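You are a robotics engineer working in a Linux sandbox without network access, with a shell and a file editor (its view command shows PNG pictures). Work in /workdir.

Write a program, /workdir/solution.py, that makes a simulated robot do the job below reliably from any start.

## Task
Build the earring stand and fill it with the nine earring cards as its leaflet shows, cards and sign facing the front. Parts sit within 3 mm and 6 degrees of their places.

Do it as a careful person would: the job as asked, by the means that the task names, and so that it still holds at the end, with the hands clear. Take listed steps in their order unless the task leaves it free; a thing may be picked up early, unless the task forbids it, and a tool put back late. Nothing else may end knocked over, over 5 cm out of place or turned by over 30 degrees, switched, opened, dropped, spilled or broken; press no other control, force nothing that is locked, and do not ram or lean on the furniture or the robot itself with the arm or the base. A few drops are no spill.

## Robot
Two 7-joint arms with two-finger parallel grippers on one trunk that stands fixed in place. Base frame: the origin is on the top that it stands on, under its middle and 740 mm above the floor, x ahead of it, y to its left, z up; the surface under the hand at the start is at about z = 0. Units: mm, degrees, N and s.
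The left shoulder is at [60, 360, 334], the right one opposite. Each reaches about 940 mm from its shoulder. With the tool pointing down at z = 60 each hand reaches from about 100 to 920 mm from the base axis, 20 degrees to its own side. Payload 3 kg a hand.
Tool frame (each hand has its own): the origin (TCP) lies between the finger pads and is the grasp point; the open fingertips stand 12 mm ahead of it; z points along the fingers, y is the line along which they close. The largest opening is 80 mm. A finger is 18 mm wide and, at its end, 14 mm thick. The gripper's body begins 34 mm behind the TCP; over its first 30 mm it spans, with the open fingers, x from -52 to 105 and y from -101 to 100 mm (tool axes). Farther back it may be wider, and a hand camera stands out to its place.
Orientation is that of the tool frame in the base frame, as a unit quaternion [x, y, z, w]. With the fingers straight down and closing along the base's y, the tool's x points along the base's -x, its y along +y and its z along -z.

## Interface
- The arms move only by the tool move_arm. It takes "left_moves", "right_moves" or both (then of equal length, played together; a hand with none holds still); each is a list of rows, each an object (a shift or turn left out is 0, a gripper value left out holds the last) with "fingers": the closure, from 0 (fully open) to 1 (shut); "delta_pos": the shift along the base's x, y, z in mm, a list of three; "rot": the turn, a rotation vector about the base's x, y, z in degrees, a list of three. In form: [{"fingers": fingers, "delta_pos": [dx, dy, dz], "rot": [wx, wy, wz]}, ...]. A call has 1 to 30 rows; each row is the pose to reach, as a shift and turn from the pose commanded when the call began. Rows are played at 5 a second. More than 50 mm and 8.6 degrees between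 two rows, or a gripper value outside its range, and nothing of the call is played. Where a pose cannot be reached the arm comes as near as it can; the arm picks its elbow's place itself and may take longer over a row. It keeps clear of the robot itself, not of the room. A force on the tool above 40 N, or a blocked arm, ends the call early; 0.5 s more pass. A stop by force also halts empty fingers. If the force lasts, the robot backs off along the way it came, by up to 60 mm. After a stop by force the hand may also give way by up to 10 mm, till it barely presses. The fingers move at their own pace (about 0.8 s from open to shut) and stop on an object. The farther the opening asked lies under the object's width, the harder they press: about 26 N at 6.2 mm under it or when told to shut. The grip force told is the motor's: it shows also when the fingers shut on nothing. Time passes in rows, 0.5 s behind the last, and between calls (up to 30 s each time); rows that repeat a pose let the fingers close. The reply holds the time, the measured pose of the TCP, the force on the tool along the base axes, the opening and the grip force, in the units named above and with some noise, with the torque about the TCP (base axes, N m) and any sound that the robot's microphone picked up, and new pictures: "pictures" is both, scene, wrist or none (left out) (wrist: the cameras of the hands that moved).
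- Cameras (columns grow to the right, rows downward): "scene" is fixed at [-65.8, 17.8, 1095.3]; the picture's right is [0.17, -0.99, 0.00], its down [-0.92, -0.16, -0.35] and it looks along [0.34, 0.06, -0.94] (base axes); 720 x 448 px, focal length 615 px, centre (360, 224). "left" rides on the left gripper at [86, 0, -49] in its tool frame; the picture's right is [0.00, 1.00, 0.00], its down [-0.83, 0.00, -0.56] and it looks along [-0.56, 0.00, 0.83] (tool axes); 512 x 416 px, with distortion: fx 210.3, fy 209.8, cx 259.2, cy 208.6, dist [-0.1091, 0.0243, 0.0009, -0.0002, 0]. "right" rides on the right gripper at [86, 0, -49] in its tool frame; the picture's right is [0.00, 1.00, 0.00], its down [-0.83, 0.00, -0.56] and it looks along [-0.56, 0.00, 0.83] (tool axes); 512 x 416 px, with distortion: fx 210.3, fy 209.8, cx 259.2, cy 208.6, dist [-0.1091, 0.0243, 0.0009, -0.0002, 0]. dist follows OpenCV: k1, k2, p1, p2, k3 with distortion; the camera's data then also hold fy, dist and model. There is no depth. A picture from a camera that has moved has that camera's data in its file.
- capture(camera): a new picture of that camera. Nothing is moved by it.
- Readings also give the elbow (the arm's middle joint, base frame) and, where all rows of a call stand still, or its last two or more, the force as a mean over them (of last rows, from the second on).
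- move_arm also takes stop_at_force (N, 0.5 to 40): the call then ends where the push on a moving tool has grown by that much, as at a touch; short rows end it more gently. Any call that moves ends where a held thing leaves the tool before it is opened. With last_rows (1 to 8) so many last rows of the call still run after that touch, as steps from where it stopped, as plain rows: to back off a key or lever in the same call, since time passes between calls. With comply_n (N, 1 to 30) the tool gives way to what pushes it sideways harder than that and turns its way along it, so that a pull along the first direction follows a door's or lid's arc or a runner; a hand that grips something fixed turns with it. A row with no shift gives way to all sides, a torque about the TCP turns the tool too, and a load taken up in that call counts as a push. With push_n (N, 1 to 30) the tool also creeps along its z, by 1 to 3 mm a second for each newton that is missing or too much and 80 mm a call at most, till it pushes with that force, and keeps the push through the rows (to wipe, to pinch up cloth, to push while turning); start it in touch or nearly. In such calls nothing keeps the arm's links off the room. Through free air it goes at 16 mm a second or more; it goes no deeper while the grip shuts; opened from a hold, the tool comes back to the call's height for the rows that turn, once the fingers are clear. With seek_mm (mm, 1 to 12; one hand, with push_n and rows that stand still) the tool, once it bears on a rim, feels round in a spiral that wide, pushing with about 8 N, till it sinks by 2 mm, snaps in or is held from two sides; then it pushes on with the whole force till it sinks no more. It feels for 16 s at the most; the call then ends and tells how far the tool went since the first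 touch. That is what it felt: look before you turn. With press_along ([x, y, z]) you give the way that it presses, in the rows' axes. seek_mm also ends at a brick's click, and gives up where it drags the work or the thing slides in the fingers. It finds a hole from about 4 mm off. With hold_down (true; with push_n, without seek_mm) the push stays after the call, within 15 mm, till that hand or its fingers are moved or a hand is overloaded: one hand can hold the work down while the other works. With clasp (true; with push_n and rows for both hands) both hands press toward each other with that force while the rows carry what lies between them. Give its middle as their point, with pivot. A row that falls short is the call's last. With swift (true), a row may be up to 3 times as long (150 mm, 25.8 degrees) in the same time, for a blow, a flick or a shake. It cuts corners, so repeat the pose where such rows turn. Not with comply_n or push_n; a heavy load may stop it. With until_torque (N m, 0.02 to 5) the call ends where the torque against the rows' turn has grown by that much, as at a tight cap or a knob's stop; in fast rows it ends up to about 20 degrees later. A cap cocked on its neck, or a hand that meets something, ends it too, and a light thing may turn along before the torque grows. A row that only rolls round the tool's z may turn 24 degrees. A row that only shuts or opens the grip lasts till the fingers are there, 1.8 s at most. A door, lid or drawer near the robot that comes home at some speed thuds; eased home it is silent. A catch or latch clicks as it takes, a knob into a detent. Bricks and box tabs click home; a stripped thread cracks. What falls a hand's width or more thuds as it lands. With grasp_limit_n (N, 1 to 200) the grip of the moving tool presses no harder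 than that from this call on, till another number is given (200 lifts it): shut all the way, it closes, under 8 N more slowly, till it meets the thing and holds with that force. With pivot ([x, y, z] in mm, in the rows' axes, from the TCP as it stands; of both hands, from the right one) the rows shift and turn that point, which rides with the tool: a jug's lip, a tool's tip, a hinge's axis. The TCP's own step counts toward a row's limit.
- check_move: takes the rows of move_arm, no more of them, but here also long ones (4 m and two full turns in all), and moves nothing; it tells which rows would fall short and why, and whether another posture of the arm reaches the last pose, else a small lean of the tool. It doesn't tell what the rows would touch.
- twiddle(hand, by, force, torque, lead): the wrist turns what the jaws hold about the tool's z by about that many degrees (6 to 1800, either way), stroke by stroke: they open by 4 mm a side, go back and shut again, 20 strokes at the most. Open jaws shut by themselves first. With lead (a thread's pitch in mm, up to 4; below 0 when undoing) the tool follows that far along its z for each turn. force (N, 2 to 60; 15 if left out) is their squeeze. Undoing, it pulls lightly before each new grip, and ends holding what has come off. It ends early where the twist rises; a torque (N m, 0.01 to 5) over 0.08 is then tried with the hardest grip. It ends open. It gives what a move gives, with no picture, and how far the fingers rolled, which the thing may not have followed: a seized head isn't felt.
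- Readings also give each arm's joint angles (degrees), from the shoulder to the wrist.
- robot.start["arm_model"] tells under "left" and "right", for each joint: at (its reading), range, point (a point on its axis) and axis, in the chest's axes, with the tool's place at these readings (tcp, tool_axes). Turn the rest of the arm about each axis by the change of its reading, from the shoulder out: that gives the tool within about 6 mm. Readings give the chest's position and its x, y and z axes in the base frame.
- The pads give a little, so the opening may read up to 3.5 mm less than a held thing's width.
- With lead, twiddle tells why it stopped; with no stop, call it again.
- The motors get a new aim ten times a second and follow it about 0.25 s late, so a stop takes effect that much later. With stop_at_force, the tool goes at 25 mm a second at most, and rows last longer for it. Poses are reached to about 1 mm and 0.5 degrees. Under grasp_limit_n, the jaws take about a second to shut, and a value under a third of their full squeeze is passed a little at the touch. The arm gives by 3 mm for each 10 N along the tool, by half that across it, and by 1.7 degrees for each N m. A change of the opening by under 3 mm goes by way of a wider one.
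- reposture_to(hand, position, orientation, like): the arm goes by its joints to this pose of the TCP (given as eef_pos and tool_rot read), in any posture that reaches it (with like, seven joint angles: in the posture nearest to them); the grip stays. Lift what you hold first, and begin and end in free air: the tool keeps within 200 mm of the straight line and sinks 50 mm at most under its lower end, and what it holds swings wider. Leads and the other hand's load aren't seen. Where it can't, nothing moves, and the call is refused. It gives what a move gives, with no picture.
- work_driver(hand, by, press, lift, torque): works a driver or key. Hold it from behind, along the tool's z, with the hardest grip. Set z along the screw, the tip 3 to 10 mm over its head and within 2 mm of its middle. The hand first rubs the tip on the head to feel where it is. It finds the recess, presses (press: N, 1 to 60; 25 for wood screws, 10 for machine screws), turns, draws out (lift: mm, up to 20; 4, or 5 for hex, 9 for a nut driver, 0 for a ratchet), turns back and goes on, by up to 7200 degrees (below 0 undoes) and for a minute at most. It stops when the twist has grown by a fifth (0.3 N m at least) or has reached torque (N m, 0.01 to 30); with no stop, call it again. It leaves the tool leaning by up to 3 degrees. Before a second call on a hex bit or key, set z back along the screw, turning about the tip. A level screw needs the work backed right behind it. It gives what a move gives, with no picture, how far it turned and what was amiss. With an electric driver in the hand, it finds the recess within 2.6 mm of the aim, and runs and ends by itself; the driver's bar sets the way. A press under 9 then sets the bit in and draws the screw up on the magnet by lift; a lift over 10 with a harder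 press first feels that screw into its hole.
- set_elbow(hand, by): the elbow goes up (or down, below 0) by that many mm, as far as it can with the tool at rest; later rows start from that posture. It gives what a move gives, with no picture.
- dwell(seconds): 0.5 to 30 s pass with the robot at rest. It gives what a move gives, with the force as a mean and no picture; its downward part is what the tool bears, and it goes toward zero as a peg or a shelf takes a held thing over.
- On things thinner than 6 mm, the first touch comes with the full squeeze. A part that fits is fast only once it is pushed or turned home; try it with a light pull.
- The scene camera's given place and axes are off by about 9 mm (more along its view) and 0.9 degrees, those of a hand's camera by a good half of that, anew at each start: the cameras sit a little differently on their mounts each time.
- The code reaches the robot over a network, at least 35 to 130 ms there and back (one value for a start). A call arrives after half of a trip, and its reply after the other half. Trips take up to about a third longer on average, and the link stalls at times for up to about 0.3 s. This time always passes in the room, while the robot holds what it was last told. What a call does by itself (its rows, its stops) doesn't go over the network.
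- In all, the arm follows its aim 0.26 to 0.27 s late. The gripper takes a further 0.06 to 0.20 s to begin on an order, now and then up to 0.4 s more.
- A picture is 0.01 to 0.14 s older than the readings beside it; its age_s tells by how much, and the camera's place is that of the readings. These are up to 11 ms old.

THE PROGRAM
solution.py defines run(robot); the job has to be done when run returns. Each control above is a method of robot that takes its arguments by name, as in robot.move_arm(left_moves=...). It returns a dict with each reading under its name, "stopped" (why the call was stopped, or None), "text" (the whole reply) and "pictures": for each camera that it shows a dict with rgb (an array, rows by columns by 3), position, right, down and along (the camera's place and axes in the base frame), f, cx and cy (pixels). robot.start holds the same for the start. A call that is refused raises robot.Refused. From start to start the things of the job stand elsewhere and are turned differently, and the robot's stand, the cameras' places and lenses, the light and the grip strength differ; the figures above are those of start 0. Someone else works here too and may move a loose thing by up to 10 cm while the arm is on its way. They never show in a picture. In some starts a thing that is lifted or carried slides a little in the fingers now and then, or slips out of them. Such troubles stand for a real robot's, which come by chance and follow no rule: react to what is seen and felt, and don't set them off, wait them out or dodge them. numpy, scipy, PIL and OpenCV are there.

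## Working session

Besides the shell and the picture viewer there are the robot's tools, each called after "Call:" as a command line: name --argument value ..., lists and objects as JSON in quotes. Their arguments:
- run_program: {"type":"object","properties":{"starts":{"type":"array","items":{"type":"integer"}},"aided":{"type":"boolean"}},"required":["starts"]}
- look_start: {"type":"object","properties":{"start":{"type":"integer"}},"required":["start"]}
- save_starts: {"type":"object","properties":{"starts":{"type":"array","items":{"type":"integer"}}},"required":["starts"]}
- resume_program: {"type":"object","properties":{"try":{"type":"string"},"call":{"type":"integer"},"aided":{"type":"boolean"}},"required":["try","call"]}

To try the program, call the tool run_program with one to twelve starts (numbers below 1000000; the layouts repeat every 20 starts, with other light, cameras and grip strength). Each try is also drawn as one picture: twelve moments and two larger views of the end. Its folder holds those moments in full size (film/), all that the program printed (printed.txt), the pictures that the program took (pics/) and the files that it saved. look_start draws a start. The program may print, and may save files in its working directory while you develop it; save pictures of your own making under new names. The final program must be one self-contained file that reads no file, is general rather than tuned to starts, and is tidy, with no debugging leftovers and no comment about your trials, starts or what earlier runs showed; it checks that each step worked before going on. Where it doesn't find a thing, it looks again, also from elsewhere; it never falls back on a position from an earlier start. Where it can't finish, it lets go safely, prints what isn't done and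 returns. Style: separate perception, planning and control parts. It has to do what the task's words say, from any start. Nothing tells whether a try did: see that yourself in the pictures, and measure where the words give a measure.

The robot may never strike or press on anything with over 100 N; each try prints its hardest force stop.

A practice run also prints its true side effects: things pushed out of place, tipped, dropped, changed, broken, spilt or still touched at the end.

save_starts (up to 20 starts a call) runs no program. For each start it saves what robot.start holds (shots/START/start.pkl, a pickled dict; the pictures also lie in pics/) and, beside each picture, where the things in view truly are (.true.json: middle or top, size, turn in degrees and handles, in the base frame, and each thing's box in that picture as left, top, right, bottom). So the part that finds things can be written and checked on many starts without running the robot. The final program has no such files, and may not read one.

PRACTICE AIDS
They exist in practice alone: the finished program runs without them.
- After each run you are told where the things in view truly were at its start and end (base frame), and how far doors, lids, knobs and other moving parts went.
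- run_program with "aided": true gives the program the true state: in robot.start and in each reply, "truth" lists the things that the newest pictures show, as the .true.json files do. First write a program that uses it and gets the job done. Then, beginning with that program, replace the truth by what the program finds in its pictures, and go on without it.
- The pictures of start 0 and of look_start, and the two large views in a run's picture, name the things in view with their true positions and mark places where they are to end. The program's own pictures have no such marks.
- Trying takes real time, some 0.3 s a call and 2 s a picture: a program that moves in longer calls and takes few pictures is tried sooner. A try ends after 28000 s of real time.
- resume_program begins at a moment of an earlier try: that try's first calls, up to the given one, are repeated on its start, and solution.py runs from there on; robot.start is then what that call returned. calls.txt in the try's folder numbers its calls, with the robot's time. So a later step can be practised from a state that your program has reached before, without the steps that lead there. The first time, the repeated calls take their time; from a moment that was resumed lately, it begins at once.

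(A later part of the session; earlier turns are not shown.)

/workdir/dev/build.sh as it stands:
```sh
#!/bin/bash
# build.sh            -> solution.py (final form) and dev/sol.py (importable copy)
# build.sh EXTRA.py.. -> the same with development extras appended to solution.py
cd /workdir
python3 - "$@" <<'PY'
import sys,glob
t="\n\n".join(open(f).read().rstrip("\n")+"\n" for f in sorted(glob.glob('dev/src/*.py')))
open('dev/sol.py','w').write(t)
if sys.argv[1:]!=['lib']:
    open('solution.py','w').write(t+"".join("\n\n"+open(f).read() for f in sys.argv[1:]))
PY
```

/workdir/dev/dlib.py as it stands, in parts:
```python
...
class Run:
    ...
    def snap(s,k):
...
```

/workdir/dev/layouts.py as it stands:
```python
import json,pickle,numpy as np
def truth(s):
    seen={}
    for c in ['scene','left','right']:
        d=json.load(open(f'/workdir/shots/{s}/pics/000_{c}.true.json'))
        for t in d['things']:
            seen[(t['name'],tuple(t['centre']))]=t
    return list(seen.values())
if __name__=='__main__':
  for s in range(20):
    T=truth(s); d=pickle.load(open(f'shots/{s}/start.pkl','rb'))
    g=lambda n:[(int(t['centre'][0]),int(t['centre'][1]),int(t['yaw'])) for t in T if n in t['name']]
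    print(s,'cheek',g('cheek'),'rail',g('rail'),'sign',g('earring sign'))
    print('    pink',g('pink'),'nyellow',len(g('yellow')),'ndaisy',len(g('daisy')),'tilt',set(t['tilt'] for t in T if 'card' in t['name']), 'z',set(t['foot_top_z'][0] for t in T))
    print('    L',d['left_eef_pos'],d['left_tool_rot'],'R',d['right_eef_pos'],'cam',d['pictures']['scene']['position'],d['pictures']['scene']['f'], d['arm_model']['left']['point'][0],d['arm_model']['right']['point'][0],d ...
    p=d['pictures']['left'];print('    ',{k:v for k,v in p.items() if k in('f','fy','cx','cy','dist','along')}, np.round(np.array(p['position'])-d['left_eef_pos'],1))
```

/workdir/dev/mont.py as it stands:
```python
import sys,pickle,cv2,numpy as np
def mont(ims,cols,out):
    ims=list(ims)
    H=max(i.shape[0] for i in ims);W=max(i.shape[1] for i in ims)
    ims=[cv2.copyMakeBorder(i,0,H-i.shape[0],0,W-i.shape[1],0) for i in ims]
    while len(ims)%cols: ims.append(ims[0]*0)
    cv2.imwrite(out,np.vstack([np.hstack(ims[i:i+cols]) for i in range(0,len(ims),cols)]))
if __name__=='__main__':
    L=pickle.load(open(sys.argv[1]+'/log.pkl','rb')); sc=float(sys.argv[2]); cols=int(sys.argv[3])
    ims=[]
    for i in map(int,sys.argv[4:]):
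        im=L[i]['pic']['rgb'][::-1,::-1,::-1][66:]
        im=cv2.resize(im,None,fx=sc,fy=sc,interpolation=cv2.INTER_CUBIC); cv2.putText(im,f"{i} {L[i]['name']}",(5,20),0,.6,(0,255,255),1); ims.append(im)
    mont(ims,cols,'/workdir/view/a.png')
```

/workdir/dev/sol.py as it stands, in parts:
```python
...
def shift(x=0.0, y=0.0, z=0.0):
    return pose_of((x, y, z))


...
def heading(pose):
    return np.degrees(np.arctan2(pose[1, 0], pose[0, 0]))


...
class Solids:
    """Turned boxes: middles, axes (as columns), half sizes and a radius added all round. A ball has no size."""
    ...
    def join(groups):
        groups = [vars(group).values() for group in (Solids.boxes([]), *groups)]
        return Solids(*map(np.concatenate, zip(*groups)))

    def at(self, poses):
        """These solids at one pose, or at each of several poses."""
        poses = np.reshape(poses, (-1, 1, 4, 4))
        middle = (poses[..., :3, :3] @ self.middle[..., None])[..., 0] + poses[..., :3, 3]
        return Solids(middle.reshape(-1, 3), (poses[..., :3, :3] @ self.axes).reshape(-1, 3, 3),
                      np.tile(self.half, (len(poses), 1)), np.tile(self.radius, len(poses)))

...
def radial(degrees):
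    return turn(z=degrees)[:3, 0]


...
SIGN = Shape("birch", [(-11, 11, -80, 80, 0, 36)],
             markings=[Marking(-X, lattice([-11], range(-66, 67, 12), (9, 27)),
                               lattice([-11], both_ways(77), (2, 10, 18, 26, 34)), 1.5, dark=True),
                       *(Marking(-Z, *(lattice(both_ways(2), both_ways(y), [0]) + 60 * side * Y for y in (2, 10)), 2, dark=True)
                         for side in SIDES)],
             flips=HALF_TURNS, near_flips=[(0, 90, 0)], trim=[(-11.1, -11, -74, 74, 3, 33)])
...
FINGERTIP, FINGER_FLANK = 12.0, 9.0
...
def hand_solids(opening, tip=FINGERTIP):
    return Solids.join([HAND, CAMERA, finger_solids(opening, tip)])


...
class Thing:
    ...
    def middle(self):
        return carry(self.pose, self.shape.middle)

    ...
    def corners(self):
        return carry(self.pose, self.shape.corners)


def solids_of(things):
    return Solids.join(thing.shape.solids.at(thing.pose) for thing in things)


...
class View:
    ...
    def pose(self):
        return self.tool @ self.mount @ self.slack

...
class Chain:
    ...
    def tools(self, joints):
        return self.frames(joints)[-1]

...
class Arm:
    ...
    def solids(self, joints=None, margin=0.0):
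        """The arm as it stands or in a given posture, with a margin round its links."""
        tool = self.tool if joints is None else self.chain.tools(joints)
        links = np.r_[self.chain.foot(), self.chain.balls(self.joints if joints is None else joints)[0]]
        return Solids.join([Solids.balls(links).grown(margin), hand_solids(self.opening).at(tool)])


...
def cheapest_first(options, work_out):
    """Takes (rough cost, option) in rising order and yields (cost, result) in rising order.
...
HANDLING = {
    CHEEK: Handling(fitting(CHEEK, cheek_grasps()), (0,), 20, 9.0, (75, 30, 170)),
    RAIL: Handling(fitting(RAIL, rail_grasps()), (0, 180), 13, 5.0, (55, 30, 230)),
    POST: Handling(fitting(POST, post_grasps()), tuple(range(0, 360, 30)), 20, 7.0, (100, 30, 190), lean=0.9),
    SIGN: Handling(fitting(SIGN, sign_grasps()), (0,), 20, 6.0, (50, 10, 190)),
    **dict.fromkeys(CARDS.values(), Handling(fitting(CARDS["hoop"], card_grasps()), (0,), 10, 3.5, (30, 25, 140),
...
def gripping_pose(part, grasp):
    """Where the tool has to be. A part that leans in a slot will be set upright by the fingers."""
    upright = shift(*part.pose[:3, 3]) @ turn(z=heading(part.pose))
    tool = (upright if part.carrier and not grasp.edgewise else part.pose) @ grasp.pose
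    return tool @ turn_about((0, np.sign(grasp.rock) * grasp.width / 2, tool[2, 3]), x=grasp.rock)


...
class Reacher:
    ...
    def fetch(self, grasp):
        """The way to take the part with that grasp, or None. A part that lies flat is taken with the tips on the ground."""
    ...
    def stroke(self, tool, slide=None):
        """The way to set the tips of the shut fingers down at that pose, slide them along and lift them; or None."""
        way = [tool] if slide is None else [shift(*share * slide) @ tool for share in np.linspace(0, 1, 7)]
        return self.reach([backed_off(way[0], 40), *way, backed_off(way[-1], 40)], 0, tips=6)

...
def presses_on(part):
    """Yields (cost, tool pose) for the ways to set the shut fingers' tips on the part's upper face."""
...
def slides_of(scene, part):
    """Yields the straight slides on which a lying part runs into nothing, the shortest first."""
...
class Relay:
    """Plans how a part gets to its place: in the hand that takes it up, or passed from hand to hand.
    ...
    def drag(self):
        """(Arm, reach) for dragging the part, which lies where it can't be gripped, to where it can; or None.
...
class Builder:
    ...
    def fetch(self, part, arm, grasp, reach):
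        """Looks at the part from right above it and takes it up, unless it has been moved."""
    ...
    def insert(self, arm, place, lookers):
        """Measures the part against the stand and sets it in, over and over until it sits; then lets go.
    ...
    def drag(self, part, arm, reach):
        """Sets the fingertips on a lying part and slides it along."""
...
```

View /workdir/runs/053_start166/film.png

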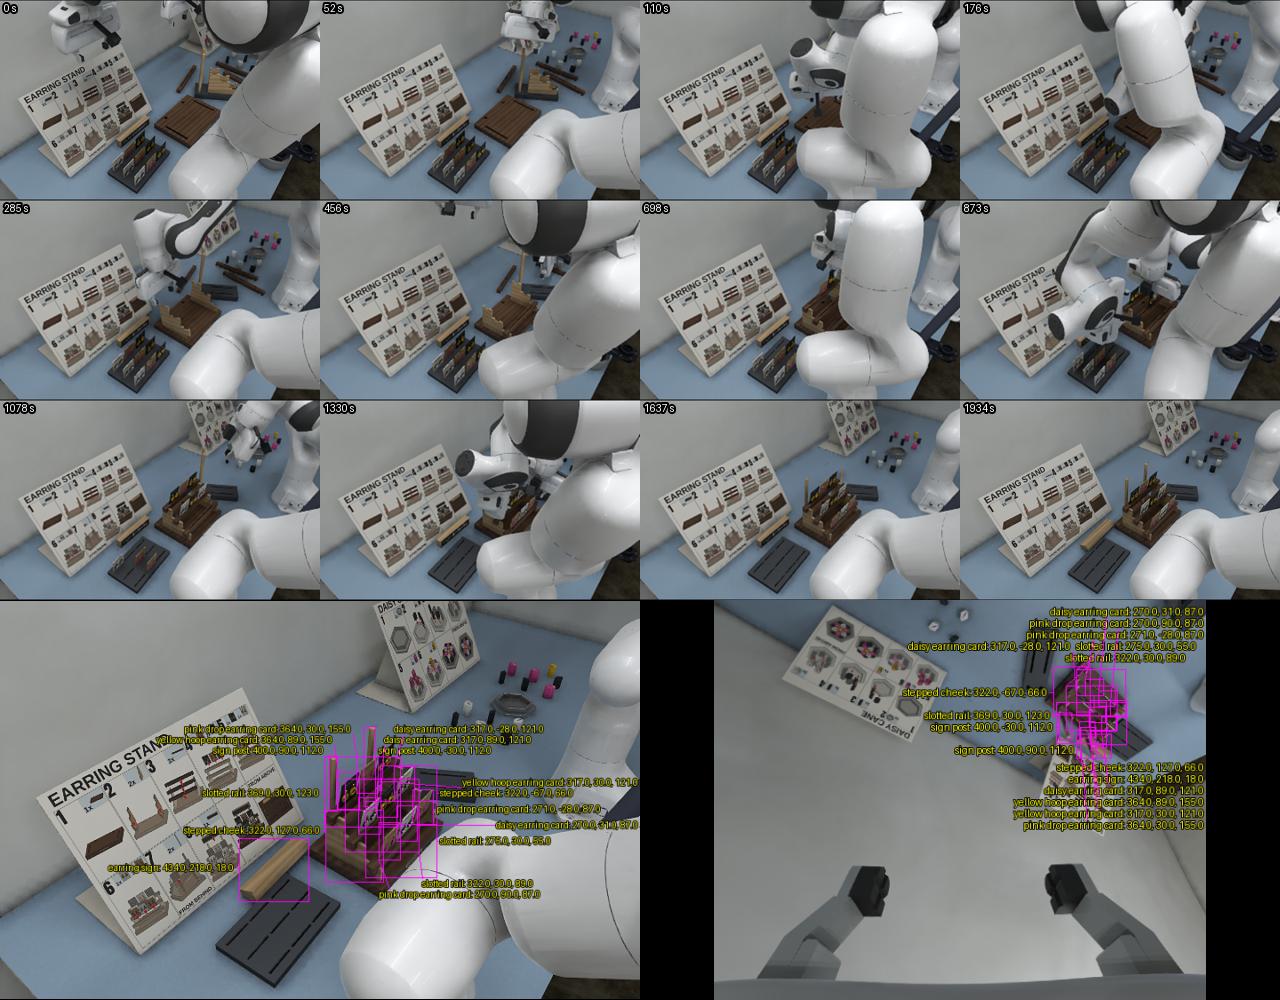

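```bash
cd /workdir; cat dev/src/34_transfers.py
```

```text
RELEASE = 12.0
BACK_OFF = 55.0
HANDOVER_COST = 7.0
MEETING_XS = (330, 420, 510)


def gripping_pose(part, grasp):
    """Where the tool has to be. A part that leans in a slot will be set upright by the fingers."""
    upright = shift(*part.pose[:3, 3]) @ turn(z=heading(part.pose))
    tool = (upright if part.carrier and not grasp.edgewise else part.pose) @ grasp.pose
    return tool @ turn_about((0, np.sign(grasp.rock) * grasp.width / 2, tool[2, 3]), x=grasp.rock)


def raised(tool, distance):
    """The tool moved as nearly upward as it can go with a part between its open fingers."""
    across = tool[:3, 1]
    return shift(*(distance * unit(Z - across * across[2] - 0.02 * tool[:3, 2]))) @ tool


@dataclass
class Reach:
    """A straight way for a hand, from a pose in free air to one at the work: the poses, postures and cost."""
    tools: list
    postures: list
    cost: float


class Reacher:
    """Judges straight ways for one arm that handles a part. The other arm is parked, or in the given postures."""

    def __init__(self, scene, arm, part, partner_postures=None):
        cards = [thing for thing in scene.things if thing.shape in CARDS.values() and thing is not part]
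        firm = scene.obstacles(arm, [part, *cards], partner_postures or [PARKED])
        self.arm, self.part, self.deliveries = arm, part, {}
        # A card in a slot rocks out of the way: a little at any time, and farther for the hand's body if need be.
        self.obstacles = Solids.join([firm, solids_of(cards).grown(-3)])
        self.give = 3.0 * (np.arange(len(self.obstacles.radius)) >= len(firm.radius))

    def reach(self, way, opening, tips=0.0):
        """The Reach along that way, or None. The fingers may meet something with their last `tips` mm."""
        hand = hand_solids(opening, FINGERTIP - tips)
        gaps = hand.at([*way, between(*way[-2:], 0.5)]).gaps(self.obstacles, 15).reshape(len(way) + 1, -1, len(self.give))
        body, fingers = gaps[:, :-6].min(), gaps[:, -6:].min()
        found = np.all(gaps[:, :-6] + self.give > 2) and fingers > 1.5 and best_postures(self.arm, way, hand, self.obstacles)
        tightness = 3 * (1 - body / 15) ** 2 + 6 * max(2 - body, 0) + 3 * max(1 - fingers / 5, 0) ** 2
        return Reach(way, found[1], tightness + found[0]) if found else None

    def fetch(self, grasp):
        """The way to take the part with that grasp, or None. A part that lies flat is taken with the tips on the ground."""
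        tool = gripping_pose(self.part, grasp)
        tips = 4.5 if abs(self.part.pose[2, 2]) < 0.5 else 0.0
        if tool[2, 2] > 0.1 or grasp.rock and self.part.corners[:, 2].min() > 3:
            return None
        reaches = [self.reach([raised(tool, lift), tool], grasp.opening, tips) for lift in (60, 36)]
        return min(filter(None, reaches), key=lambda reach: reach.cost + (reach is reaches[1]), default=None)

    def stroke(self, tool, slide=None):
        """The way to set the tips of the shut fingers down at that pose, slide them along and lift them; or None."""
        way = [tool] if slide is None else [shift(*share * slide) @ tool for share in np.linspace(0, 1, 7)]
        return self.reach([backed_off(way[0], 40), *way, backed_off(way[-1], 40)], 0, tips=6)

    def delivery(self, place, grasp):
        """The way to set the part in its place with that grasp, or None."""
        poses = [turn(z=yaw) @ grasp.pose for yaw in HANDLING[place.shape].yaws]
        key = place, min(tuple(pose.round(2).ravel()) for pose in poses)
        if key not in self.deliveries:
            reaches = [self.reach([place.above(place.hover) @ pose, place.above(0) @ pose], grasp.width + RELEASE)
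                       for pose in poses if abs(pose[2, 1]) < 0.1]
            self.deliveries[key] = min(filter(None, reaches), key=lambda reach: reach.cost, default=None)
        return self.deliveries[key]


def meeting_line(clutter):
    """The y at which the hands meet: midway between the arms, but not over the small things of others."""
    return min(range(-140, 141, 20), key=lambda y: abs(y) - 2 * clutter.distances(lattice(MEETING_XS, [y], [0])).min(initial=150))


def meeting_poses(giver, held, taken, y):
    """(Cost, pose) for the poses of a part between the arms at which each hand comes from its own side.
    A card is hard to make out if it faces the ceiling's light."""
    glare = 3 * (giver.load.shape in CARDS.values())
    wrists = [carry(grasp.pose, -150 * Z) for grasp in (held, taken)]
    level = pose_of((0, 0, 0), Rotation.align_vectors([giver.side * Y], [wrists[0] - wrists[1]])[0].as_matrix())
    level = level @ shift(*-(held.pose + taken.pose)[:3, 3] / 2)
    poses = []
    for x, z, yaw, roll in itertools.product(MEETING_XS, (230, 310, 400), both_ways(0, 25), range(0, 360, 30)):
        pose = shift(x, y, z) @ turn(z=yaw) @ turn(y=roll) @ level
        pointing = (pose @ (held.pose + taken.pose))[:3, 2] / 2
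        poses.append((z / 150 + abs(yaw) / 50 - 2 * dot(pointing, unit(X - Z)) + glare * pose[2, 0] ** 4, pose))
    return sorted(poses, key=cost_of)[:120]


def upper_face(part):
    """The normal, in the part's frame, of the face that looks most nearly upward."""
    return max(np.r_[np.eye(3), -np.eye(3)], key=lambda normal: dot(part.pose[2, :3], normal))


def laid_flat(part):
    """The pose of the part once it has sunk flat onto the table."""
    levelling = Rotation.align_vectors([Z], [part.pose[:3, :3] @ upper_face(part)])[0].as_rotvec(degrees=True)
    level = turn_about(part.middle, *levelling) @ part.pose
    return shift(z=-carry(level, part.shape.corners)[:, 2].min()) @ level


def presses_on(part):
    """Yields (cost, tool pose) for the ways to set the shut fingers' tips on the part's upper face."""
    shape, normal = part.shape, upper_face(part)
    for shares in lattice(*([0.5 * side] if side else both_ways(0, 0.35 * (size > 40)) for side, size in zip(normal, shape.size))):
        point = shape.middle + shares * shape.size
        if shape.solids.distances([point]).min() < 0.1:
            for yaw, lean, tilt in itertools.product(range(0, 360, 30), both_ways(0, 15, 30, 45), both_ways(0, 15, 30)):
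                attitude = turn(z=yaw) @ turn(y=180 + lean) @ turn(x=tilt)
                tip = -np.sign(attitude[2, :3].round(3)) * (FINGER_FLANK, FINGER_FLANK, FINGERTIP)
                yield (6 * length(shares - normal / 2) + abs(lean) / 20 + abs(tilt) / 10,
                       shift(*carry(part.pose, point)) @ attitude @ shift(*-tip))


def slides_of(scene, part):
    """Yields the straight slides on which a lying part runs into nothing, the shortest first."""
    others = Solids.join([scene.fixtures, solids_of(thing for thing in scene.things if thing is not part)])
    body = part.shape.solids.at(shift(z=3) @ part.pose)
    least = np.minimum(body.gaps(others, 1).min(0), 0) - 6
    for distance, azimuth in itertools.product((40, 70, 110, 160), range(0, 360, 15)):
        way = [shift(*gone * radial(azimuth)) for gone in range(10, distance + 1, 10)]
        if np.all(body.at(way).gaps(others, 1) > least):
            yield distance * radial(azimuth)


class Relay:
    """Plans how a part gets to its place: in the hand that takes it up, or passed from hand to hand.
    A hold is an arm with a grasp; `failures` are the (part, arm, grasp) with which something has gone wrong."""

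    def __init__(self, scene, part, place, failures=()):
        self.scene, self.part, self.place = scene, part, place
        self.failed = [hold for other, *hold in failures if other is part]
        self.reachers = {arm: Reacher(scene, arm, part) for arm in scene.arms.values()}

    def penalty(self, arm, grasp):
        return sum(2 + 4 * (failed_grasp is grasp) for failed_arm, failed_grasp in self.failed if failed_arm is arm)

    def holds(self):
        """Yields (cost still to come, hold) for the holds from which the part can get to its place, the cheapest first."""
        queue, order, done = [], itertools.count(), set()

        def put(cost, stage, *hold):
            if hold not in done or stage == "passed on":
                heapq.heappush(queue, (cost, next(order), stage, hold))

        for arm, grasp in itertools.product(self.reachers, HANDLING[self.part.shape].grasps):
            put(grasp.cost + self.penalty(arm, grasp), "untried", arm, grasp)
        while queue:
            cost, _, stage, (arm, grasp) = heapq.heappop(queue)
            if stage == "untried":
                reach = self.reachers[arm].delivery(self.place, grasp)
                if reach:
                    put(cost + reach.cost, "good", arm, grasp)
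            elif stage == "passed on":
                giver = self.scene.partner(arm)
                for other in sharing(self.part.shape, grasp):
                    put(cost + other.cost + self.penalty(giver, other), "good", giver, other)
            elif (arm, grasp) not in done:
                done.add((arm, grasp))
                yield cost, (arm, grasp)
                put(cost + HANDOVER_COST, "passed on", arm, grasp)

    def fetches(self):
        """Yields (cost, (part, arm, grasp, reach)) for the ways to take the part up."""
        def work_out(hold):
            reach = self.reachers[hold[0]].fetch(hold[1])
            return reach and (reach.cost, (self.part, *hold, reach))

        return cheapest_first(self.holds(), work_out)

    def may_poke(self):
        """Whether it is still worth while to try shut fingers on the part."""
        return sum(grasp is None for _, grasp in self.failed) < 4

    def nudge(self):
        """(Arm, reach) for pushing the top of the part, which leans in its place, to where it belongs; or None.
        The shut fingers come down beside it and push with their flank."""
        shape, rest = self.part.shape, self.place.rest_for(self.part)
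        off = carry(inverse(rest) @ self.part.pose, shape.high * Z)[0]
        side = np.sign(off)

        def work_out(option):
            arm, pushed = option
            beside = shift(*(off + 5 * side) * rest[:2, 0]) @ pushed
            reach = self.reachers[arm].reach([backed_off(beside, 35), beside, pushed], 0)
            return reach and (reach.cost, (arm, reach))

        options = [(abs(y) / 15 + lean / 15 + abs(tilt) / 15 + self.penalty(arm, None),
                    (arm, rest @ shift(side * shape.high[0], y, shape.high[2]) @ turn(y=-lean)
                     @ shift(side * FINGER_FLANK, 0, FINGERTIP - 8) @ turn(x=tilt) @ turn(z=yaw) @ turn(y=180)))
                   for arm, y, lean, tilt, yaw in
                   itertools.product(self.reachers, both_ways(0, 24), (0, 15, 30), both_ways(0, 20, 40), (0, 180))
                   if abs(y) < shape.high[1]]
        return next(cheapest_first(sorted(options * self.may_poke(), key=cost_of), work_out), (0, None))[1]

    def would_be_in_reach(self, pose):
        """Whether the part could be taken up if it lay there."""
        moved = replace(self.part, pose=pose)
        things = [moved if thing is self.part else thing for thing in self.scene.things]
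        return not overlaps(moved, things) and any(Relay(replace(self.scene, things=things), moved, self.place).fetches())

    def drag(self):
        """(Arm, reach) for dragging the part, which lies where it can't be gripped, to where it can; or None.
        The shut fingers press on it with their tips."""
        def work_out(option):
            reach = self.reachers[option[0]].stroke(option[1])
            return reach and (reach.cost, option)

        options = [(cost + self.penalty(arm, None), (arm, tool)) for cost, tool in presses_on(self.part) for arm in self.reachers]
        presses = list(itertools.islice(cheapest_first(sorted(options * self.may_poke(), key=cost_of), work_out), 25))
        flat = laid_flat(self.part)
        for slide in slides_of(self.scene, self.part) if presses else ():
            strokes = ((arm, self.reachers[arm].stroke(tool, slide)) for _, (arm, tool) in presses)
            ends = (shift(*share * slide) @ turn_about(self.part.middle, z=yaw) @ flat for share, yaw in ((0.9, -10), (1, 10)))
            if (found := next(filter(all, strokes), None)) and all(map(self.would_be_in_reach, ends)):
                return found
        return None

    def delivery(self, arm):
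        """The way to set the load in its place, or None. If there is room, it begins so high up
        that even a load that has turned in the fingers is above the stand."""
        reacher = self.reachers[arm]
        reach = reacher.delivery(self.place, arm.held)
        for lift in (15 + 0.65 * self.part.shape.size[2], 25) if reach else ():
            longer = reacher.reach([shift(z=lift) @ reach.tools[0], *reach.tools], arm.grasp.width + RELEASE)
            if longer and longer.cost < reach.cost + 1:
                return longer
        return reach

    def meeting(self, giver, grasp):
        """(Cost, (grasp, the giver's reach, the taker's reach)) for handing the part over to that grasp, or None.
        After each failure the hands meet elsewhere."""
        def work_out(pose):
            given, taken = ([backed_off(pose @ g.pose, BACK_OFF), pose @ g.pose] for g in (giver.held, grasp))
            reacher, taker = self.reachers[giver], self.scene.partner(giver)
            give = (hand_room(giver.gripper(), given, reacher.obstacles).min() > 25
                    and reacher.reach(given, giver.grasp.opening))
            take = give and Reacher(self.scene, taker, self.part, give.postures[1:]).reach(taken, grasp.opening)
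            return take and (give.cost + take.cost, (grasp, give, take))

        meetings = cheapest_first(meeting_poses(giver, giver.held, grasp, self.scene.meeting_y), work_out)
        return [None, *itertools.islice(meetings, 1 + len(self.failed))][-1]

    def handover(self, giver):
        """(Grasp, the giver's reach, the taker's reach) for the best handover, or None if none is worth while."""
        direct, free = self.delivery(giver), sharing(self.part.shape, giver.held)
        limit = direct.cost + self.penalty(giver, giver.grasp) - HANDOVER_COST if direct else np.inf
        holds = itertools.takewhile(lambda hold: cost_of(hold) < limit, self.holds() if limit > 0 else ())
        grasps = (grasp for _, (arm, grasp) in holds if arm is not giver and grasp in free and not grasp.rock)
        meetings = (self.meeting(giver, grasp) for grasp in itertools.islice(grasps, 25))
        return next((meeting[1] for meeting in meetings if meeting), None)


def ways_down(scene, arm):
    """Yields reaches that bring the load down to the table, the farthest from other things first."""
    reacher = Reacher(scene, arm, arm.load)
    height = max(carry(arm.grip, arm.load.shape.corners)[:, 2].max(), FINGERTIP)
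    spots = lattice(range(260, 560, 50), arm.side * np.arange(-150, 500, 50), [0])
    room = solids_of(thing for thing in scene.things if thing is not arm.load).distances(spots).min(1)
    for spot, yaw in itertools.product(spots[np.argsort(-room)[:30]], range(0, 360, 90)):
        tool = shift(*spot) @ turn(z=yaw) @ turn(y=180)
        if reach := reacher.reach([backed_off(tool, height + 60), backed_off(tool, height + 5)], WIDEST):
            yield reach


def spares_for(scene, place):
    return [thing for thing in scene.things if thing.shape is place.shape and thing.carrier is not place.base]


def fetches_for(scene, place, failures=()):
    """Like Relay.fetches, for any spare part that suits the place. Parts that stand close to an arm's column
    count as cheaper, since they block their neighbours and can't be set in with just any grasp.
    So does a loose part that has given trouble, since it may lie in the way."""
    def fetches(part):
        distance = min(length((part.middle - arm.chain.shoulder)[:2]) for arm in scene.arms.values())
        bonus = np.interp(distance, (100, 208, 235), (16, 12, 0))
        bonus += 25 * (not part.carrier and any(part in failure for failure in failures))
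        return ((cost - bonus, fetch) for cost, fetch in Relay(scene, part, place, failures).fetches())

    return heapq.merge(*map(fetches, spares_for(scene, place)), key=cost_of)


def drags_for(scene, place, failures):
    """Yields (part, arm, reach) for the loose parts that suit the place and can be dragged into reach. A post would roll."""
    for part in spares_for(scene, place):
        if drag := not part.carrier and part.shape is not POST and Relay(scene, part, place, failures).drag():
            yield part, *drag


def easiest_order(scene, places):
    """The cost and the order in which the places are filled most easily, found by playing each order through."""
    orders = []
    for place in places:
        for cost, (part, *_) in itertools.islice(fetches_for(scene, place), 1):
            things = [replace(part, pose=place.at_rest(), carrier=place.base) if thing is part else thing
                      for thing in scene.things]
            further, order = easiest_order(replace(scene, things=things), [other for other in places if other is not place])
            orders.append((cost + further, [place] + order))
    return min(orders, key=cost_of, default=(100 * len(places), places))
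```

```bash
cd /workdir; cat dev/src/32_grasps.py; cat dev/dlib.py | head -80
```

```text
TILTS = both_ways(0, 8, 16, 21, 27, 35, 45, 60)
FEW_TILTS = both_ways(0, 25, 50)


@dataclass(eq=False)
class Grasp:
    """The tool's pose in a part's frame, the part's width between the fingers, and the opening to come with.
    With `rock` the hand comes leaning to one finger's side, and the closing fingers rock the part on its edge."""
    pose: np.ndarray
    width: float
    opening: float
    cost: float
    rock: float = 0.0

    @property
    def edgewise(self):
        """Whether the fingers hold a plate by its edges."""
        return self.width > 40


def pinches(along, across, width, points, tilts=FEW_TILTS, spare=20.0):
    """Yields grasps that come along one axis and close across another, at points (x, y, z, cost)."""
    for (*point, cost), side, tilt in itertools.product(points, SIDES, tilts):
        pose = pose_of(point, np.c_[np.cross(side * across, along), side * across, along]) @ turn(y=tilt)
        yield Grasp(pose, width, min(width + spare, WIDEST), cost + (tilt / 40) ** 2)


def spread_out(x, offsets, z, cost=0.0):
    return [(x, y, z, cost + abs(y) / 25) for y in both_ways(*offsets)]


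def cheek_grasps():
    yield from pinches(-Z, Y, 6, [(32, 0, 105, 0), (47, 0, 101, 0.7), (-14, 0, 74, 0.5), (-52, 0, 36, 2)], TILTS)
    yield from pinches(-X, Y, 6, [(51, 0, 100, 1), (51, 0, 65, 0), (51, 0, 32, 1)])
    yield from pinches(X, Y, 6, [(-51, 0, 32, 1)])
    yield from pinches(Z, Y, 6, [(-35, 0, 12, 1), (35, 0, 12, 1)])
    for side, (y, tilts, cost) in itertools.product(SIDES, ((1, both_ways(0, 25), 1), (FINGERTIP - 4, both_ways(0, 10), 3))):
        yield from pinches(-side * Y, X, 41.2, [(43, side * y, 101, cost)], tilts)
        yield from pinches(-side * Y, Z, 52, [(-38, side * y, 26, cost + 1)], tilts)


def rail_grasps():
    yield from pinches(-Z, X, 18, spread_out(0, (0, 20, 40, 60, 74), 17.5), both_ways(0, 8, 16, 25), 14)
    yield from pinches(Z, X, 18, spread_out(0, (0, 40, 70), 1.5), both_ways(0, 20), 14)
    for side in SIDES:
        yield from pinches(-side * X, Z, 19, spread_out(8 * side, (0, 30, 70), 9.5), both_ways(0, 20), 14)


def post_grasps():
    for yaw in range(0, 180, 30):
        yield from pinches(-Z, radial(yaw), 12, [(0, 0, 196, 0)], both_ways(0, 12, 25, 45), 18)
        for side in SIDES:
            out = side * radial(yaw + 90)
            points = [(*(6.5 * out + z * Z), cost) for z, cost in ((194, 3), (106, 1), (50, 2), (15, 4))]
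            yield from pinches(-out, radial(yaw), 12, points, both_ways(0, 20), 18)


def rocking(grasps):
    for grasp, rock in itertools.product(grasps, both_ways(7, 14, 20)):
        yield replace(grasp, rock=rock, opening=grasp.opening + abs(rock), cost=grasp.cost + abs(rock) / 5)


def sign_grasps():
    yield from pinches(-Z, X, 22, spread_out(0, (0, 20, 40), 27), TILTS, 18)
    yield from rocking(pinches(-Z, X, 22, spread_out(0, (0, 20, 40), 27), [0], 18))
    yield from pinches(Z, X, 22, spread_out(0, (0, 40), 9))
    for side in SIDES:
        yield from pinches(-side * Y, X, 22, [(0, 68 * side, 18, 2)])
        points = spread_out(5 * side, (0, 40, 70), 18) + spread_out(16 * side, (0, 40), 18, 2)
        yield from pinches(-side * X, Z, 36, points, spare=12)
        yield from rocking(pinches(-side * X, Z, 36, points, [0], 12))


def card_grasps():
    yield from pinches(-Z, X, 1.5, spread_out(0, (0, 13), 62) + spread_out(0, (0, 13), 67, 0.8), TILTS)
    yield from pinches(-Z, X, 1.5, spread_out(0, (0, 13), 70, 3), both_ways(16, 21))
    yield from pinches(Z, X, 1.5, spread_out(0, (0, 13), 2, 0.5))
    yield from pinches(-Z, Y, 50, [(0, 0, 56, 2)], spare=16)
    for side in SIDES:
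        yield from pinches(-side * Y, X, 1.5, [(0, 21 * side, 60, 1), (0, 21 * side, 8, 1)])
        yield from pinches(-side * Y, X, 1.5, [(0, 24 * side, 65, 1.5)], both_ways(24, 30))
        for x, cost in ((2, 2), (FINGERTIP - 2, 4)):
            yield from pinches(-side * X, Y, 50, [(side * x, 0, z, cost) for z in (14, 33)], [0], 16)
            yield from pinches(-side * X, Z, 66, [(side * x, 0, 33, cost + 1)], [0])


def fitting(shape, grasps):
    """Those grasps at which nothing but the finger pads meets the part."""
    return [grasp for grasp in grasps
            if hand_room(Solids.join([HAND, CAMERA]), [grasp.pose], shape.solids)[0] > 4
            and (shape is POST or hand_room(finger_solids(grasp.width + 1), [grasp.pose], shape.solids)[0] > 0)]


@dataclass
class Handling:
    """How a kind of part is gripped and set in place."""
    grasps: list
    yaws: tuple        # turns about its upright that leave it the same
    depth: float       # from the first touch down to its seat
    push: float        # the force in N at which a descent stops
    sight: tuple       # azimuth to either side, dip and distance for the other hand's camera
    play: tuple = (0.6, 0.6, 0.8, 1.0, 1.0, 0.6)     # how far it may shift and turn in its seat
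    fall: float = 1.5                                # how far above its seat it may be let go
    lean: float = 3.4                                # how far it may lean back, or any way that is the same to it


HANDLING = {
    CHEEK: Handling(fitting(CHEEK, cheek_grasps()), (0,), 20, 9.0, (75, 30, 170)),
    RAIL: Handling(fitting(RAIL, rail_grasps()), (0, 180), 13, 5.0, (55, 30, 230)),
    POST: Handling(fitting(POST, post_grasps()), tuple(range(0, 360, 30)), 20, 7.0, (100, 30, 190), lean=0.9),
    SIGN: Handling(fitting(SIGN, sign_grasps()), (0,), 20, 6.0, (50, 10, 190)),
    **dict.fromkeys(CARDS.values(), Handling(fitting(CARDS["hoop"], card_grasps()), (0,), 10, 3.5, (30, 25, 140),
                                             (0.6, 0.8, 0.8, 1.0, 3.0, 0.8), 3.5)),
}


def backed_off(tool, distance):
    return tool @ shift(z=-distance)


@functools.cache
def sharing(shape, grasp):
    """The grasps with which the other hand can come and hold a part that is held with this one."""
    grasps = HANDLING[shape].grasps
    hand = hand_solids(grasp.opening).at([grasp.pose, backed_off(grasp.pose, 30)])
    free = []
    for opening in {other.opening for other in grasps}:
        alike = [other for other in grasps if other.opening == opening]
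        for distance in (0, 30):
            tools = [backed_off(other.pose, distance) for other in alike]
            alike = tools and list(itertools.compress(alike, hand_room(hand_solids(opening), tools, hand, 8) > 7))
        free += alike
    return free
import os; os.environ['OMP_NUM_THREADS']=os.environ['OPENBLAS_NUM_THREADS']='1'
import sys,pickle,json,time,glob
sys.path.insert(0,'/workdir/dev')
import sol
from sol import *
from mont import mont
from layouts import truth
np.set_printoptions(suppress=True,precision=2,linewidth=200)
def leaflet_places(b): return list(itertools.chain(*leaflet_steps(b)))
def true_things(T):
    out=[]
    for t in T:
        n=t['name']; yaw=t['yaw']+90
        if 'cheek' in n: sh=CHEEK
        elif 'post' in n: sh=POST
        elif 'rail' in n: sh=RAIL
        elif 'earring sign' in n: sh=SIGN
        elif 'earring card' in n: sh=CARDS[[k for k in CARDS if k in n][0]]
        elif 'stand base' in n: sh=BASE
        elif 'parts block' in n: sh=HOLDER
        elif 'card block' in n: sh=RACK
        else: continue
        out.append(Thing(n,sh,shift(*t['centre'])@turn(z=yaw)@turn(y=-t['tilt'] if 'earring card' in n else 0)@shift(*-sh.middle)))
    return out
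def views_of(run):
    L=pickle.load(open(f'/workdir/runs/{run}/log.pkl','rb')); M={h:GIVEN_MOUNT.copy() for h in HANDS}; V=[]
    for e in L:
        p=e['pic'];h=e['hand']
        ax=Rotation.from_matrix(np.transpose([p[k] for k in('right','down','along')])).as_matrix()
        if 'read' in e:
            r=e['read'];o=OTHER[h]
            tool=pose_of(r[h+'_eef_pos'],ax@GIVEN_MOUNT[:3,:3].T); ot=pose_of(r[o+'_eef_pos'],Rotation.from_quat(r[o+'_tool_rot']).as_matrix())
            cover=Solids.join([Solids.join([HAND,finger_solids(r[h+'_width'])]).at(tool),hand_solids(r[o+'_width']).at(ot)])
        else: tool=pose_of(e['eef'][:3,3],ax@GIVEN_MOUNT[:3,:3].T); cover=Solids(**e['cover'])
        V.append(View(p,tool,M[h],cover)); V[-1].hand=h; V[-1].name=e['name']
    return V,M
def draw(view,subjects,things,sc=2,crop=True,pad=25,label=''):
    im=cv2.resize(np.clip(view.picture['rgb'][...,::-1]*(150/np.exp(view.table_colour[1])),0,255).astype('u1'),None,fx=sc,fy=sc,interpolation=cv2.INTER_CUBIC); P=[]
    for t in subjects:
        l=Outline(t,view,things)
        if not len(l.point): continue
        l.measure(2.); m=l.misses(); P+=list(l.pixel)
        for p,w,e in zip(l.pixel,l.worth,m):
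            c=(0,255,0) if w>.3 and abs(e)<.7 else (0,255,255) if w>.3 and abs(e)<1.3 else (0,0,255)
            q=np.round((p+.5)*sc-.5).astype(int); im[q[1],q[0]]=c
            if sc>=2: im[q[1]:q[1]+2,q[0]:q[0]+2]=c
    if crop and P:
        lo=np.maximum((np.min(P,0)-pad)*sc,0).astype(int);hi=((np.max(P,0)+pad)*sc).astype(int); im=im[lo[1]:hi[1],lo[0]:hi[0]]
    if view.pose[2,1]>0: im=im[::-1,::-1]
    im=im.copy(); cv2.putText(im,label,(3,14),0,.5,(0,255,255),1)
    return im
FLAT=lambda a,b:(a,a,0,0,0,b)
def face_rows(t,v,T):
    l=Outline(t,v,T)
    if not len(l.point): return []
    l.measure(2.); e=t.shape.edges; rows=[]; m=l.misses()
    for i in np.flatnonzero(l.worth>.5):
        k=np.flatnonzero((length(e.point-l.local[0][i])<1e-6))[0]; r={}
        for n in e.normals[k]:
            a=np.abs(n).argmax()
            key=('xyz'[a]+'+-'[int(n[a]<0)],round(e.point[k][a],2)) if abs(n[a])>.9999 and t.shape is not POST or a==2 else ('r',0)
            r[key]=r.get(key,0)+(dot(n,l.local[2][i])*l.scale[i])*(np.sign(n[a]) if key[0]!='r' else .5 if t.shape is POST else 1)
        rows.append((r,m[i]))
    return rows
def faces(rows):
    keys=sorted({k for r,_ in rows for k in r}); A=np.array([[r.get(k,0) for k in keys] for r,_ in rows]); b=np.array([m for _,m in rows]); x=np.zeros(len(keys))
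    for c in(2,1,.5,.5):
        w=1/(1+((b-A@x)/c)**2); H=(A.T*w)@A+np.eye(len(keys))*.3; x=np.linalg.solve(H,(A.T*w)@b)
    sd=np.sqrt(np.diag(np.linalg.inv(H)))
    print('  '.join(f'{k[0]}{k[1]:g}>{k[1]+d:.2f}' for k,d,s in zip(keys,x,sd) if s<.5))
def shape_of(k): return Shape('white',[k]) if isinstance(k,tuple) else CARDS[k] if k in CARDS else getattr(sol,k)
def things_of(L): return [Thing(n,shape_of(k),p.copy()) for n,k,p in L]
class Run:
    def __init__(s,n):
        s.dir='/workdir/runs/%03d_start%d'%tuple(map(int,n.split('_'))); s.d=pickle.load(open(s.dir+'/dbg.pkl','rb')); s.startno=int(s.dir.split('start')[1])
        s.pics=sorted((f for f in glob.glob(s.dir+'/pics/*.png') if '/000_' not in f),key=lambda f:int(os.path.basename(f).split('_')[0]))
        s.pics=s.pics[-len(s.d['views']):]; s.mounts=s.d['mounts']; s.things=things_of(s.d['things'])
    @functools.cache
    def tc(s,h):
        f=glob.glob(s.dir+f'/pics/000_{h}.png') or [s.pics[next(i for i,e in enumerate(s.d['views']) if e['hand']==h)]]
```

```bash
cd /workdir; dev/build.sh lib; dev/py - <<'E'
import sys; sys.path.insert(0,'dev')
from dlib import *
r=Run('53_166')
scene,places,place=r.snap(82)
for t in scene.things:
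    if t.carrier is None: print(t.name,t.middle.round(0),heading(t.pose).round(0), t.shape.size.round(0))
sign=next(t for t in scene.things if t.shape is SIGN)
print(sign.pose, sign.corners[:,2].min())
rel=Relay(scene,sign,place)
import collections
for arm,re in rel.reachers.items():
    n=collections.Counter()
    for g in HANDLING[SIGN].grasps:
        tool=gripping_pose(sign,g)
        if tool[2,2]>0.1: continue
        hand=hand_solids(g.opening,FINGERTIP-4.5)
        gaps=hand.at([tool]).gaps(re.obstacles,15)
        body,f=gaps[:-6].min(),gaps[-6:].min()
        if body>-8 and f>-3: print(arm.hand,g.pose[:3,3],tool[:3,2],g.rock,g.width,round(body,1),round(f,1),bool(re.fetch(g)))
E
```

```text
base [330.  31.  13.] 0.0 [170 230  26]
leaflet [ 667. -655.  104.] 0.0 [152 454 315]
leaflet [625. 284. 104.] 0.0 [152 454 315]
parts block [ 331. -193.   13.] 31.0 [190  80  26]
card block [346. 303.   8.] 4.0 [123. 189.  17.]
sign [434. 218.  18.] 4.0 [ 22 160  36]
[[  0.42  -0.07  -0.9  450.66]
 [  0.03   1.    -0.06 218.99]
 [  0.91  -0.     0.42  10.29]
 [  0.     0.     0.     1.  ]] 0.27624936314078674
```

```bash
cd /workdir; dev/py - <<'E'
import sys; sys.path.insert(0,'dev')
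from dlib import *
r=Run('53_166')
scene,places,place=r.snap(82)
sign=next(t for t in scene.things if t.shape is SIGN)
rel=Relay(scene,sign,place)
lf=[t for t in scene.things if t.name=='leaflet'][1]
print(lf.corners.round(0))
arm=scene.arms['left']; re=rel.reachers[arm]
rows=[]
for g in HANDLING[SIGN].grasps:
    tool=gripping_pose(sign,g)
    if tool[2,2]>0.1: continue
    hand=hand_solids(g.opening,FINGERTIP-4.5)
    gaps=hand.at([tool]).gaps(re.obstacles,15)
    body,f=gaps[:-6].min(),gaps[-6:].min()
    who={t.name:round(float(hand.at([tool]).gaps(solids_of([t]),15).min()),1) for t in scene.things if t is not sign}
    rows.append((min(body,f),g.pose[:3,3],tool[:3,2],g.rock,g.width,round(body,1),round(f,1),{k:v for k,v in who.items() if v<2}))
for x in sorted(rows,key=lambda x:-x[0])[:10]: print(x)
t=time.time()
def work_out(option):
    reach = rel.reachers[option[0]].stroke(option[1])
    return reach and (reach.cost, option)
options = [(cost, (arm, tool)) for cost, tool in presses_on(sign) for arm in rel.reachers]
presses = list(itertools.islice(cheapest_first(sorted(options, key=cost_of), work_out), 25))
print(len(presses),time.time()-t)
sl=list(slides_of(scene,sign)); print(np.array(sl))
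E
```

```text
[[484.  57.   1.]
 [632.  57. 279.]
 [484. 511.   1.]
 [632. 511. 279.]
 [618.  57. -70.]
 [766.  57. 208.]
 [618. 511. -70.]
 [766. 511. 208.]]
(np.float64(-9.990814482939996), array([16., 40., 18.]), array([-0.09, -0.01, -1.  ]), 20, 36, np.float64(-10.0), np.float64(15.0), {'leaflet': -10.0})
(np.float64(-9.990814482939996), array([16., 40., 18.]), array([-0.09, -0.01, -1.  ]), -20, 36, np.float64(-10.0), np.float64(15.0), {'leaflet': -10.0})
(np.float64(-12.165973824148566), array([ 5., 70., 18.]), array([-0.09, -0.01, -1.  ]), 20, 36, np.float64(-12.2), np.float64(8.9), {'leaflet': -12.2})
(np.float64(-12.165973824148566), array([ 5., 70., 18.]), array([-0.09, -0.01, -1.  ]), -20, 36, np.float64(-12.2), np.float64(8.9), {'leaflet': -12.2})
(np.float64(-12.319125710326347), array([  0., -40.,  27.]), array([ 0.71,  0.05, -0.71]), 20, 22, np.float64(-12.3), np.float64(-6.3), {'base': -10.0, 'cheek': -11.3, 'rail': -2.2})
(np.float64(-12.333505361984635), array([  0., -20.,  27.]), array([ 0.71,  0.05, -0.71]), 20, 22, np.float64(-12.3), np.float64(-6.3), {'card block': -7.5})
(np.float64(-12.357109734885753), array([16.,  0., 18.]), array([-0.09, -0.01, -1.  ]), 20, 36, np.float64(-12.4), np.float64(14.4), {'leaflet': -12.4})
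(np.float64(-12.357109734885753), array([16.,  0., 18.]), array([-0.09, -0.01, -1.  ]), -20, 36, np.float64(-12.4), np.float64(14.4), {'leaflet': -12.4})
(np.float64(-13.94069526310777), array([ 5., 40., 18.]), array([-0.09, -0.01, -1.  ]), 20, 36, np.float64(-13.9), np.float64(9.0), {'leaflet': -13.9})
(np.float64(-13.94069526310777), array([ 5., 40., 18.]), array([-0.09, -0.01, -1.  ]), -20, 36, np.float64(-13.9), np.float64(9.0), {'leaflet': -13.9})
25 0.6605658531188965
[[  40.      0.      0.  ]
 [  38.64   10.35    0.  ]
 [  34.64   20.      0.  ]
 [  28.28   28.28    0.  ]
 [  20.     34.64    0.  ]
 [  10.35   38.64    0.  ]
 [   0.     40.      0.  ]
 [ -10.35   38.64    0.  ]
 [  -0.    -40.      0.  ]
 [  10.35  -38.64    0.  ]
 [  20.    -34.64    0.  ]
 [  28.28  -28.28    0.  ]
 [  34.64  -20.      0.  ]
 [  38.64  -10.35    0.  ]
 [  35.     60.62    0.  ]
 [  18.12   67.61    0.  ]
 [   0.     70.      0.  ]
 [ -18.12   67.61    0.  ]
 [  -0.    -70.      0.  ]
 [  18.12  -67.61    0.  ]
 [  35.    -60.62    0.  ]
 [  28.47  106.25    0.  ]
 [   0.    110.      0.  ]
 [  -0.   -110.      0.  ]
 [  28.47 -106.25    0.  ]
 [   0.    160.      0.  ]
 [  41.41 -154.55    0.  ]]
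```

```bash
cd /workdir; grep -n "def wipe" -A14 dev/src/40_control.py; python3 dev/ev.py 053 178 | cut -c1-170 | tail -42; dev/py - <<'E'
import sys; sys.path.insert(0,'dev')
from dlib import *
def slides_of(scene, part):
    others = Solids.join([scene.fixtures, solids_of(thing for thing in scene.things if thing is not part)])
    body = part.shape.solids.at(shift(z=3) @ part.pose)
    least = np.minimum(body.gaps(others, 1).min(0), 0) - 6
    for distance, azimuth in itertools.product((40, 70, 110, 160,230,320), range(0, 360, 15)):
        way = [shift(*gone * radial(azimuth)) for gone in range(10, distance + 1, 10)]
        if np.all(body.at(way).gaps(others, 1) > least):
            if distance>160: print(distance,azimuth)
            yield distance * radial(azimuth)
sol.slides_of=slides_of
r=Run('53_166')
scene,places,place=r.snap(82)
sign=next(t for t in scene.things if t.shape is SIGN)
t=time.time()
d=Relay(scene,sign,place).drag()
print(time.time()-t, d and (d[0].hand,d[1].tools[1][:3,3],d[1].tools[-2][:3,3]))
E
```

```text
133:    def wipe(self, arm, slide, force):
134-        """Moves the tool along while it keeps pressing down; slowly at first, so that it can follow a slope."""
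135-        for stretch, pace in ((20 * unit(slide), 0.7), (slide - 20 * unit(slide), 3)):
136-            goal = shift(*stretch) @ arm.aim
137-            hindrance = self.play(arm, rows_to(arm.aim, goal, pace), goal, push_n=force, press_along=[0, 0, -1])
138-            arm.aim = arm.tool
139-            if hindrance:
140-                raise Knock(f"the {arm.hand} hand did not get through")
141-
142-    def feel_slope(self, arm):
143-        """Presses the load lightly onto what it has met. Returns the way in which that pushes it aside:
144-        zero if it stands on a flat, None if it has come free."""
145-        start = arm.aim
146-        for down in (1.2, 2.4):
147-            self.glide(arm, shift(z=-down) @ start, 0.6)
=== 178 refused 0 noroute 0 noview 1 relower 3 feel 3 cpu 257 s, 279 views, 1885 calls, t 3046
  [left post] NOTE injected drop post [334. -178. 272.] call 788 snap 52 
  [left post] TEXT 789 move_arm heard: thud 
  [left post] TROUBLE in deliver the post slipped out of the fingers snap 53 
  [left post] NOTE find_fallen post [334.39 -178.05 106.01] call 790 t 1342 snap 54 
  [left post] NOTE found post [398. -205.8 19.4] x [0.09 -0.1 0.99] z [-0.63 0.77 0.14] call 829 t 1402 snap 55 
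  [left post] NOTE truly [398.0, -206.0, 20.0] 35.0 98 off 1 
  [left post] NOTE examine left call 866 t 1463 snap 58 
  [right post] NOTE injected drop post [399. -81. 344.] call 921 snap 63 
  [right post] TEXT 922 move_arm heard: thud 
  [right post] TROUBLE in deliver the post slipped out of the fingers snap 64 
  [right post] NOTE find_fallen post [399.37 -80.75 106.01] call 923 t 1553 snap 65 
  [right post] NOTE found post [400. -80.1 111.9] x [0.95 0.32 0. ] z [0. 0. -1.] call 957 t 1605 snap 66 
  [right post] NOTE truly [400.0, -80.0, 112.0] -96.0 0 off 0 
  [right post] NOTE examine right call 974 t 1635 snap 68 
  [left middle rail] NOTE find_fallen daisy card [328.94 40.08 122.65] call 1044 t 1730 snap 72 x6
  [left middle rail] NOTE found daisy card [328.4 40.6 123.5] x [0.96 -0.04 -0.26] z [0.26 0.02 0.96] call 1084 t 1793 snap 73 x5
  [left middle rail] NOTE truly [327.0, 41.0, 123.0] -91.0 15 off 2 x8
  [left middle rail] TROUBLE in fetch the fingers met something over the daisy card snap 75 x7
  [left middle rail] NOTE look_over call 1095 t 1813 snap 76 x7
  [left middle rail] NOTE find_fallen daisy card [330.03 41.05 123.4 ] call 1305 t 2126 snap 92 x2
  [left middle rail] NOTE flipped daisy card [181, 182, 183, 184] [0. 0. -0.15 0.62]  
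  [left middle rail] NOTE found daisy card [330.2 39.8 122.7] x [0.95 -0. -0.3 ] z [0.3 -0. 0.95] call 1410 t 2299 snap 98 
  [left middle rail] NOTE found daisy card [330. 39.7 122.2] x [0.96 -0.01 -0.29] z [0.29 -0. 0.96] call 1476 t 2395 snap 103 
  [left middle rail] NOTE found daisy card [323.2 40. 122.3] x [1. -0.01 -0.09] z [0.09 0. 1. ] call 1541 t 2491 snap 108 
  [left middle rail] NOTE straighten left card on the middle rail left cost 0.8 call 1541 t 2491 snap 109 
  [middle middle rail] NOTE find_fallen hoop card [328.36 -18.59 124.96] call 1565 t 2532 snap 111 
  [middle middle rail] NOTE found hoop card [323.9 -19.7 121.5] x [1. -0. -0.1] z [0.1 -0. 1. ] call 1611 t 2600 snap 112 
  [middle middle rail] NOTE truly [322.0, -19.0, 121.0] -90.0 5 off 2 
  [middle middle rail] NOTE straighten middle card on the middle rail right cost 0.7 call 1611 t 2600 snap 113 
  [right middle rail] NOTE find_fallen daisy card [326.81 -76.91 126.7 ] call 1640 t 2648 snap 115 
230 90
42.773921728134155 ('left', array([439.02, 218.21,  39.87]), array([439.02, 448.21,  39.87]))
```

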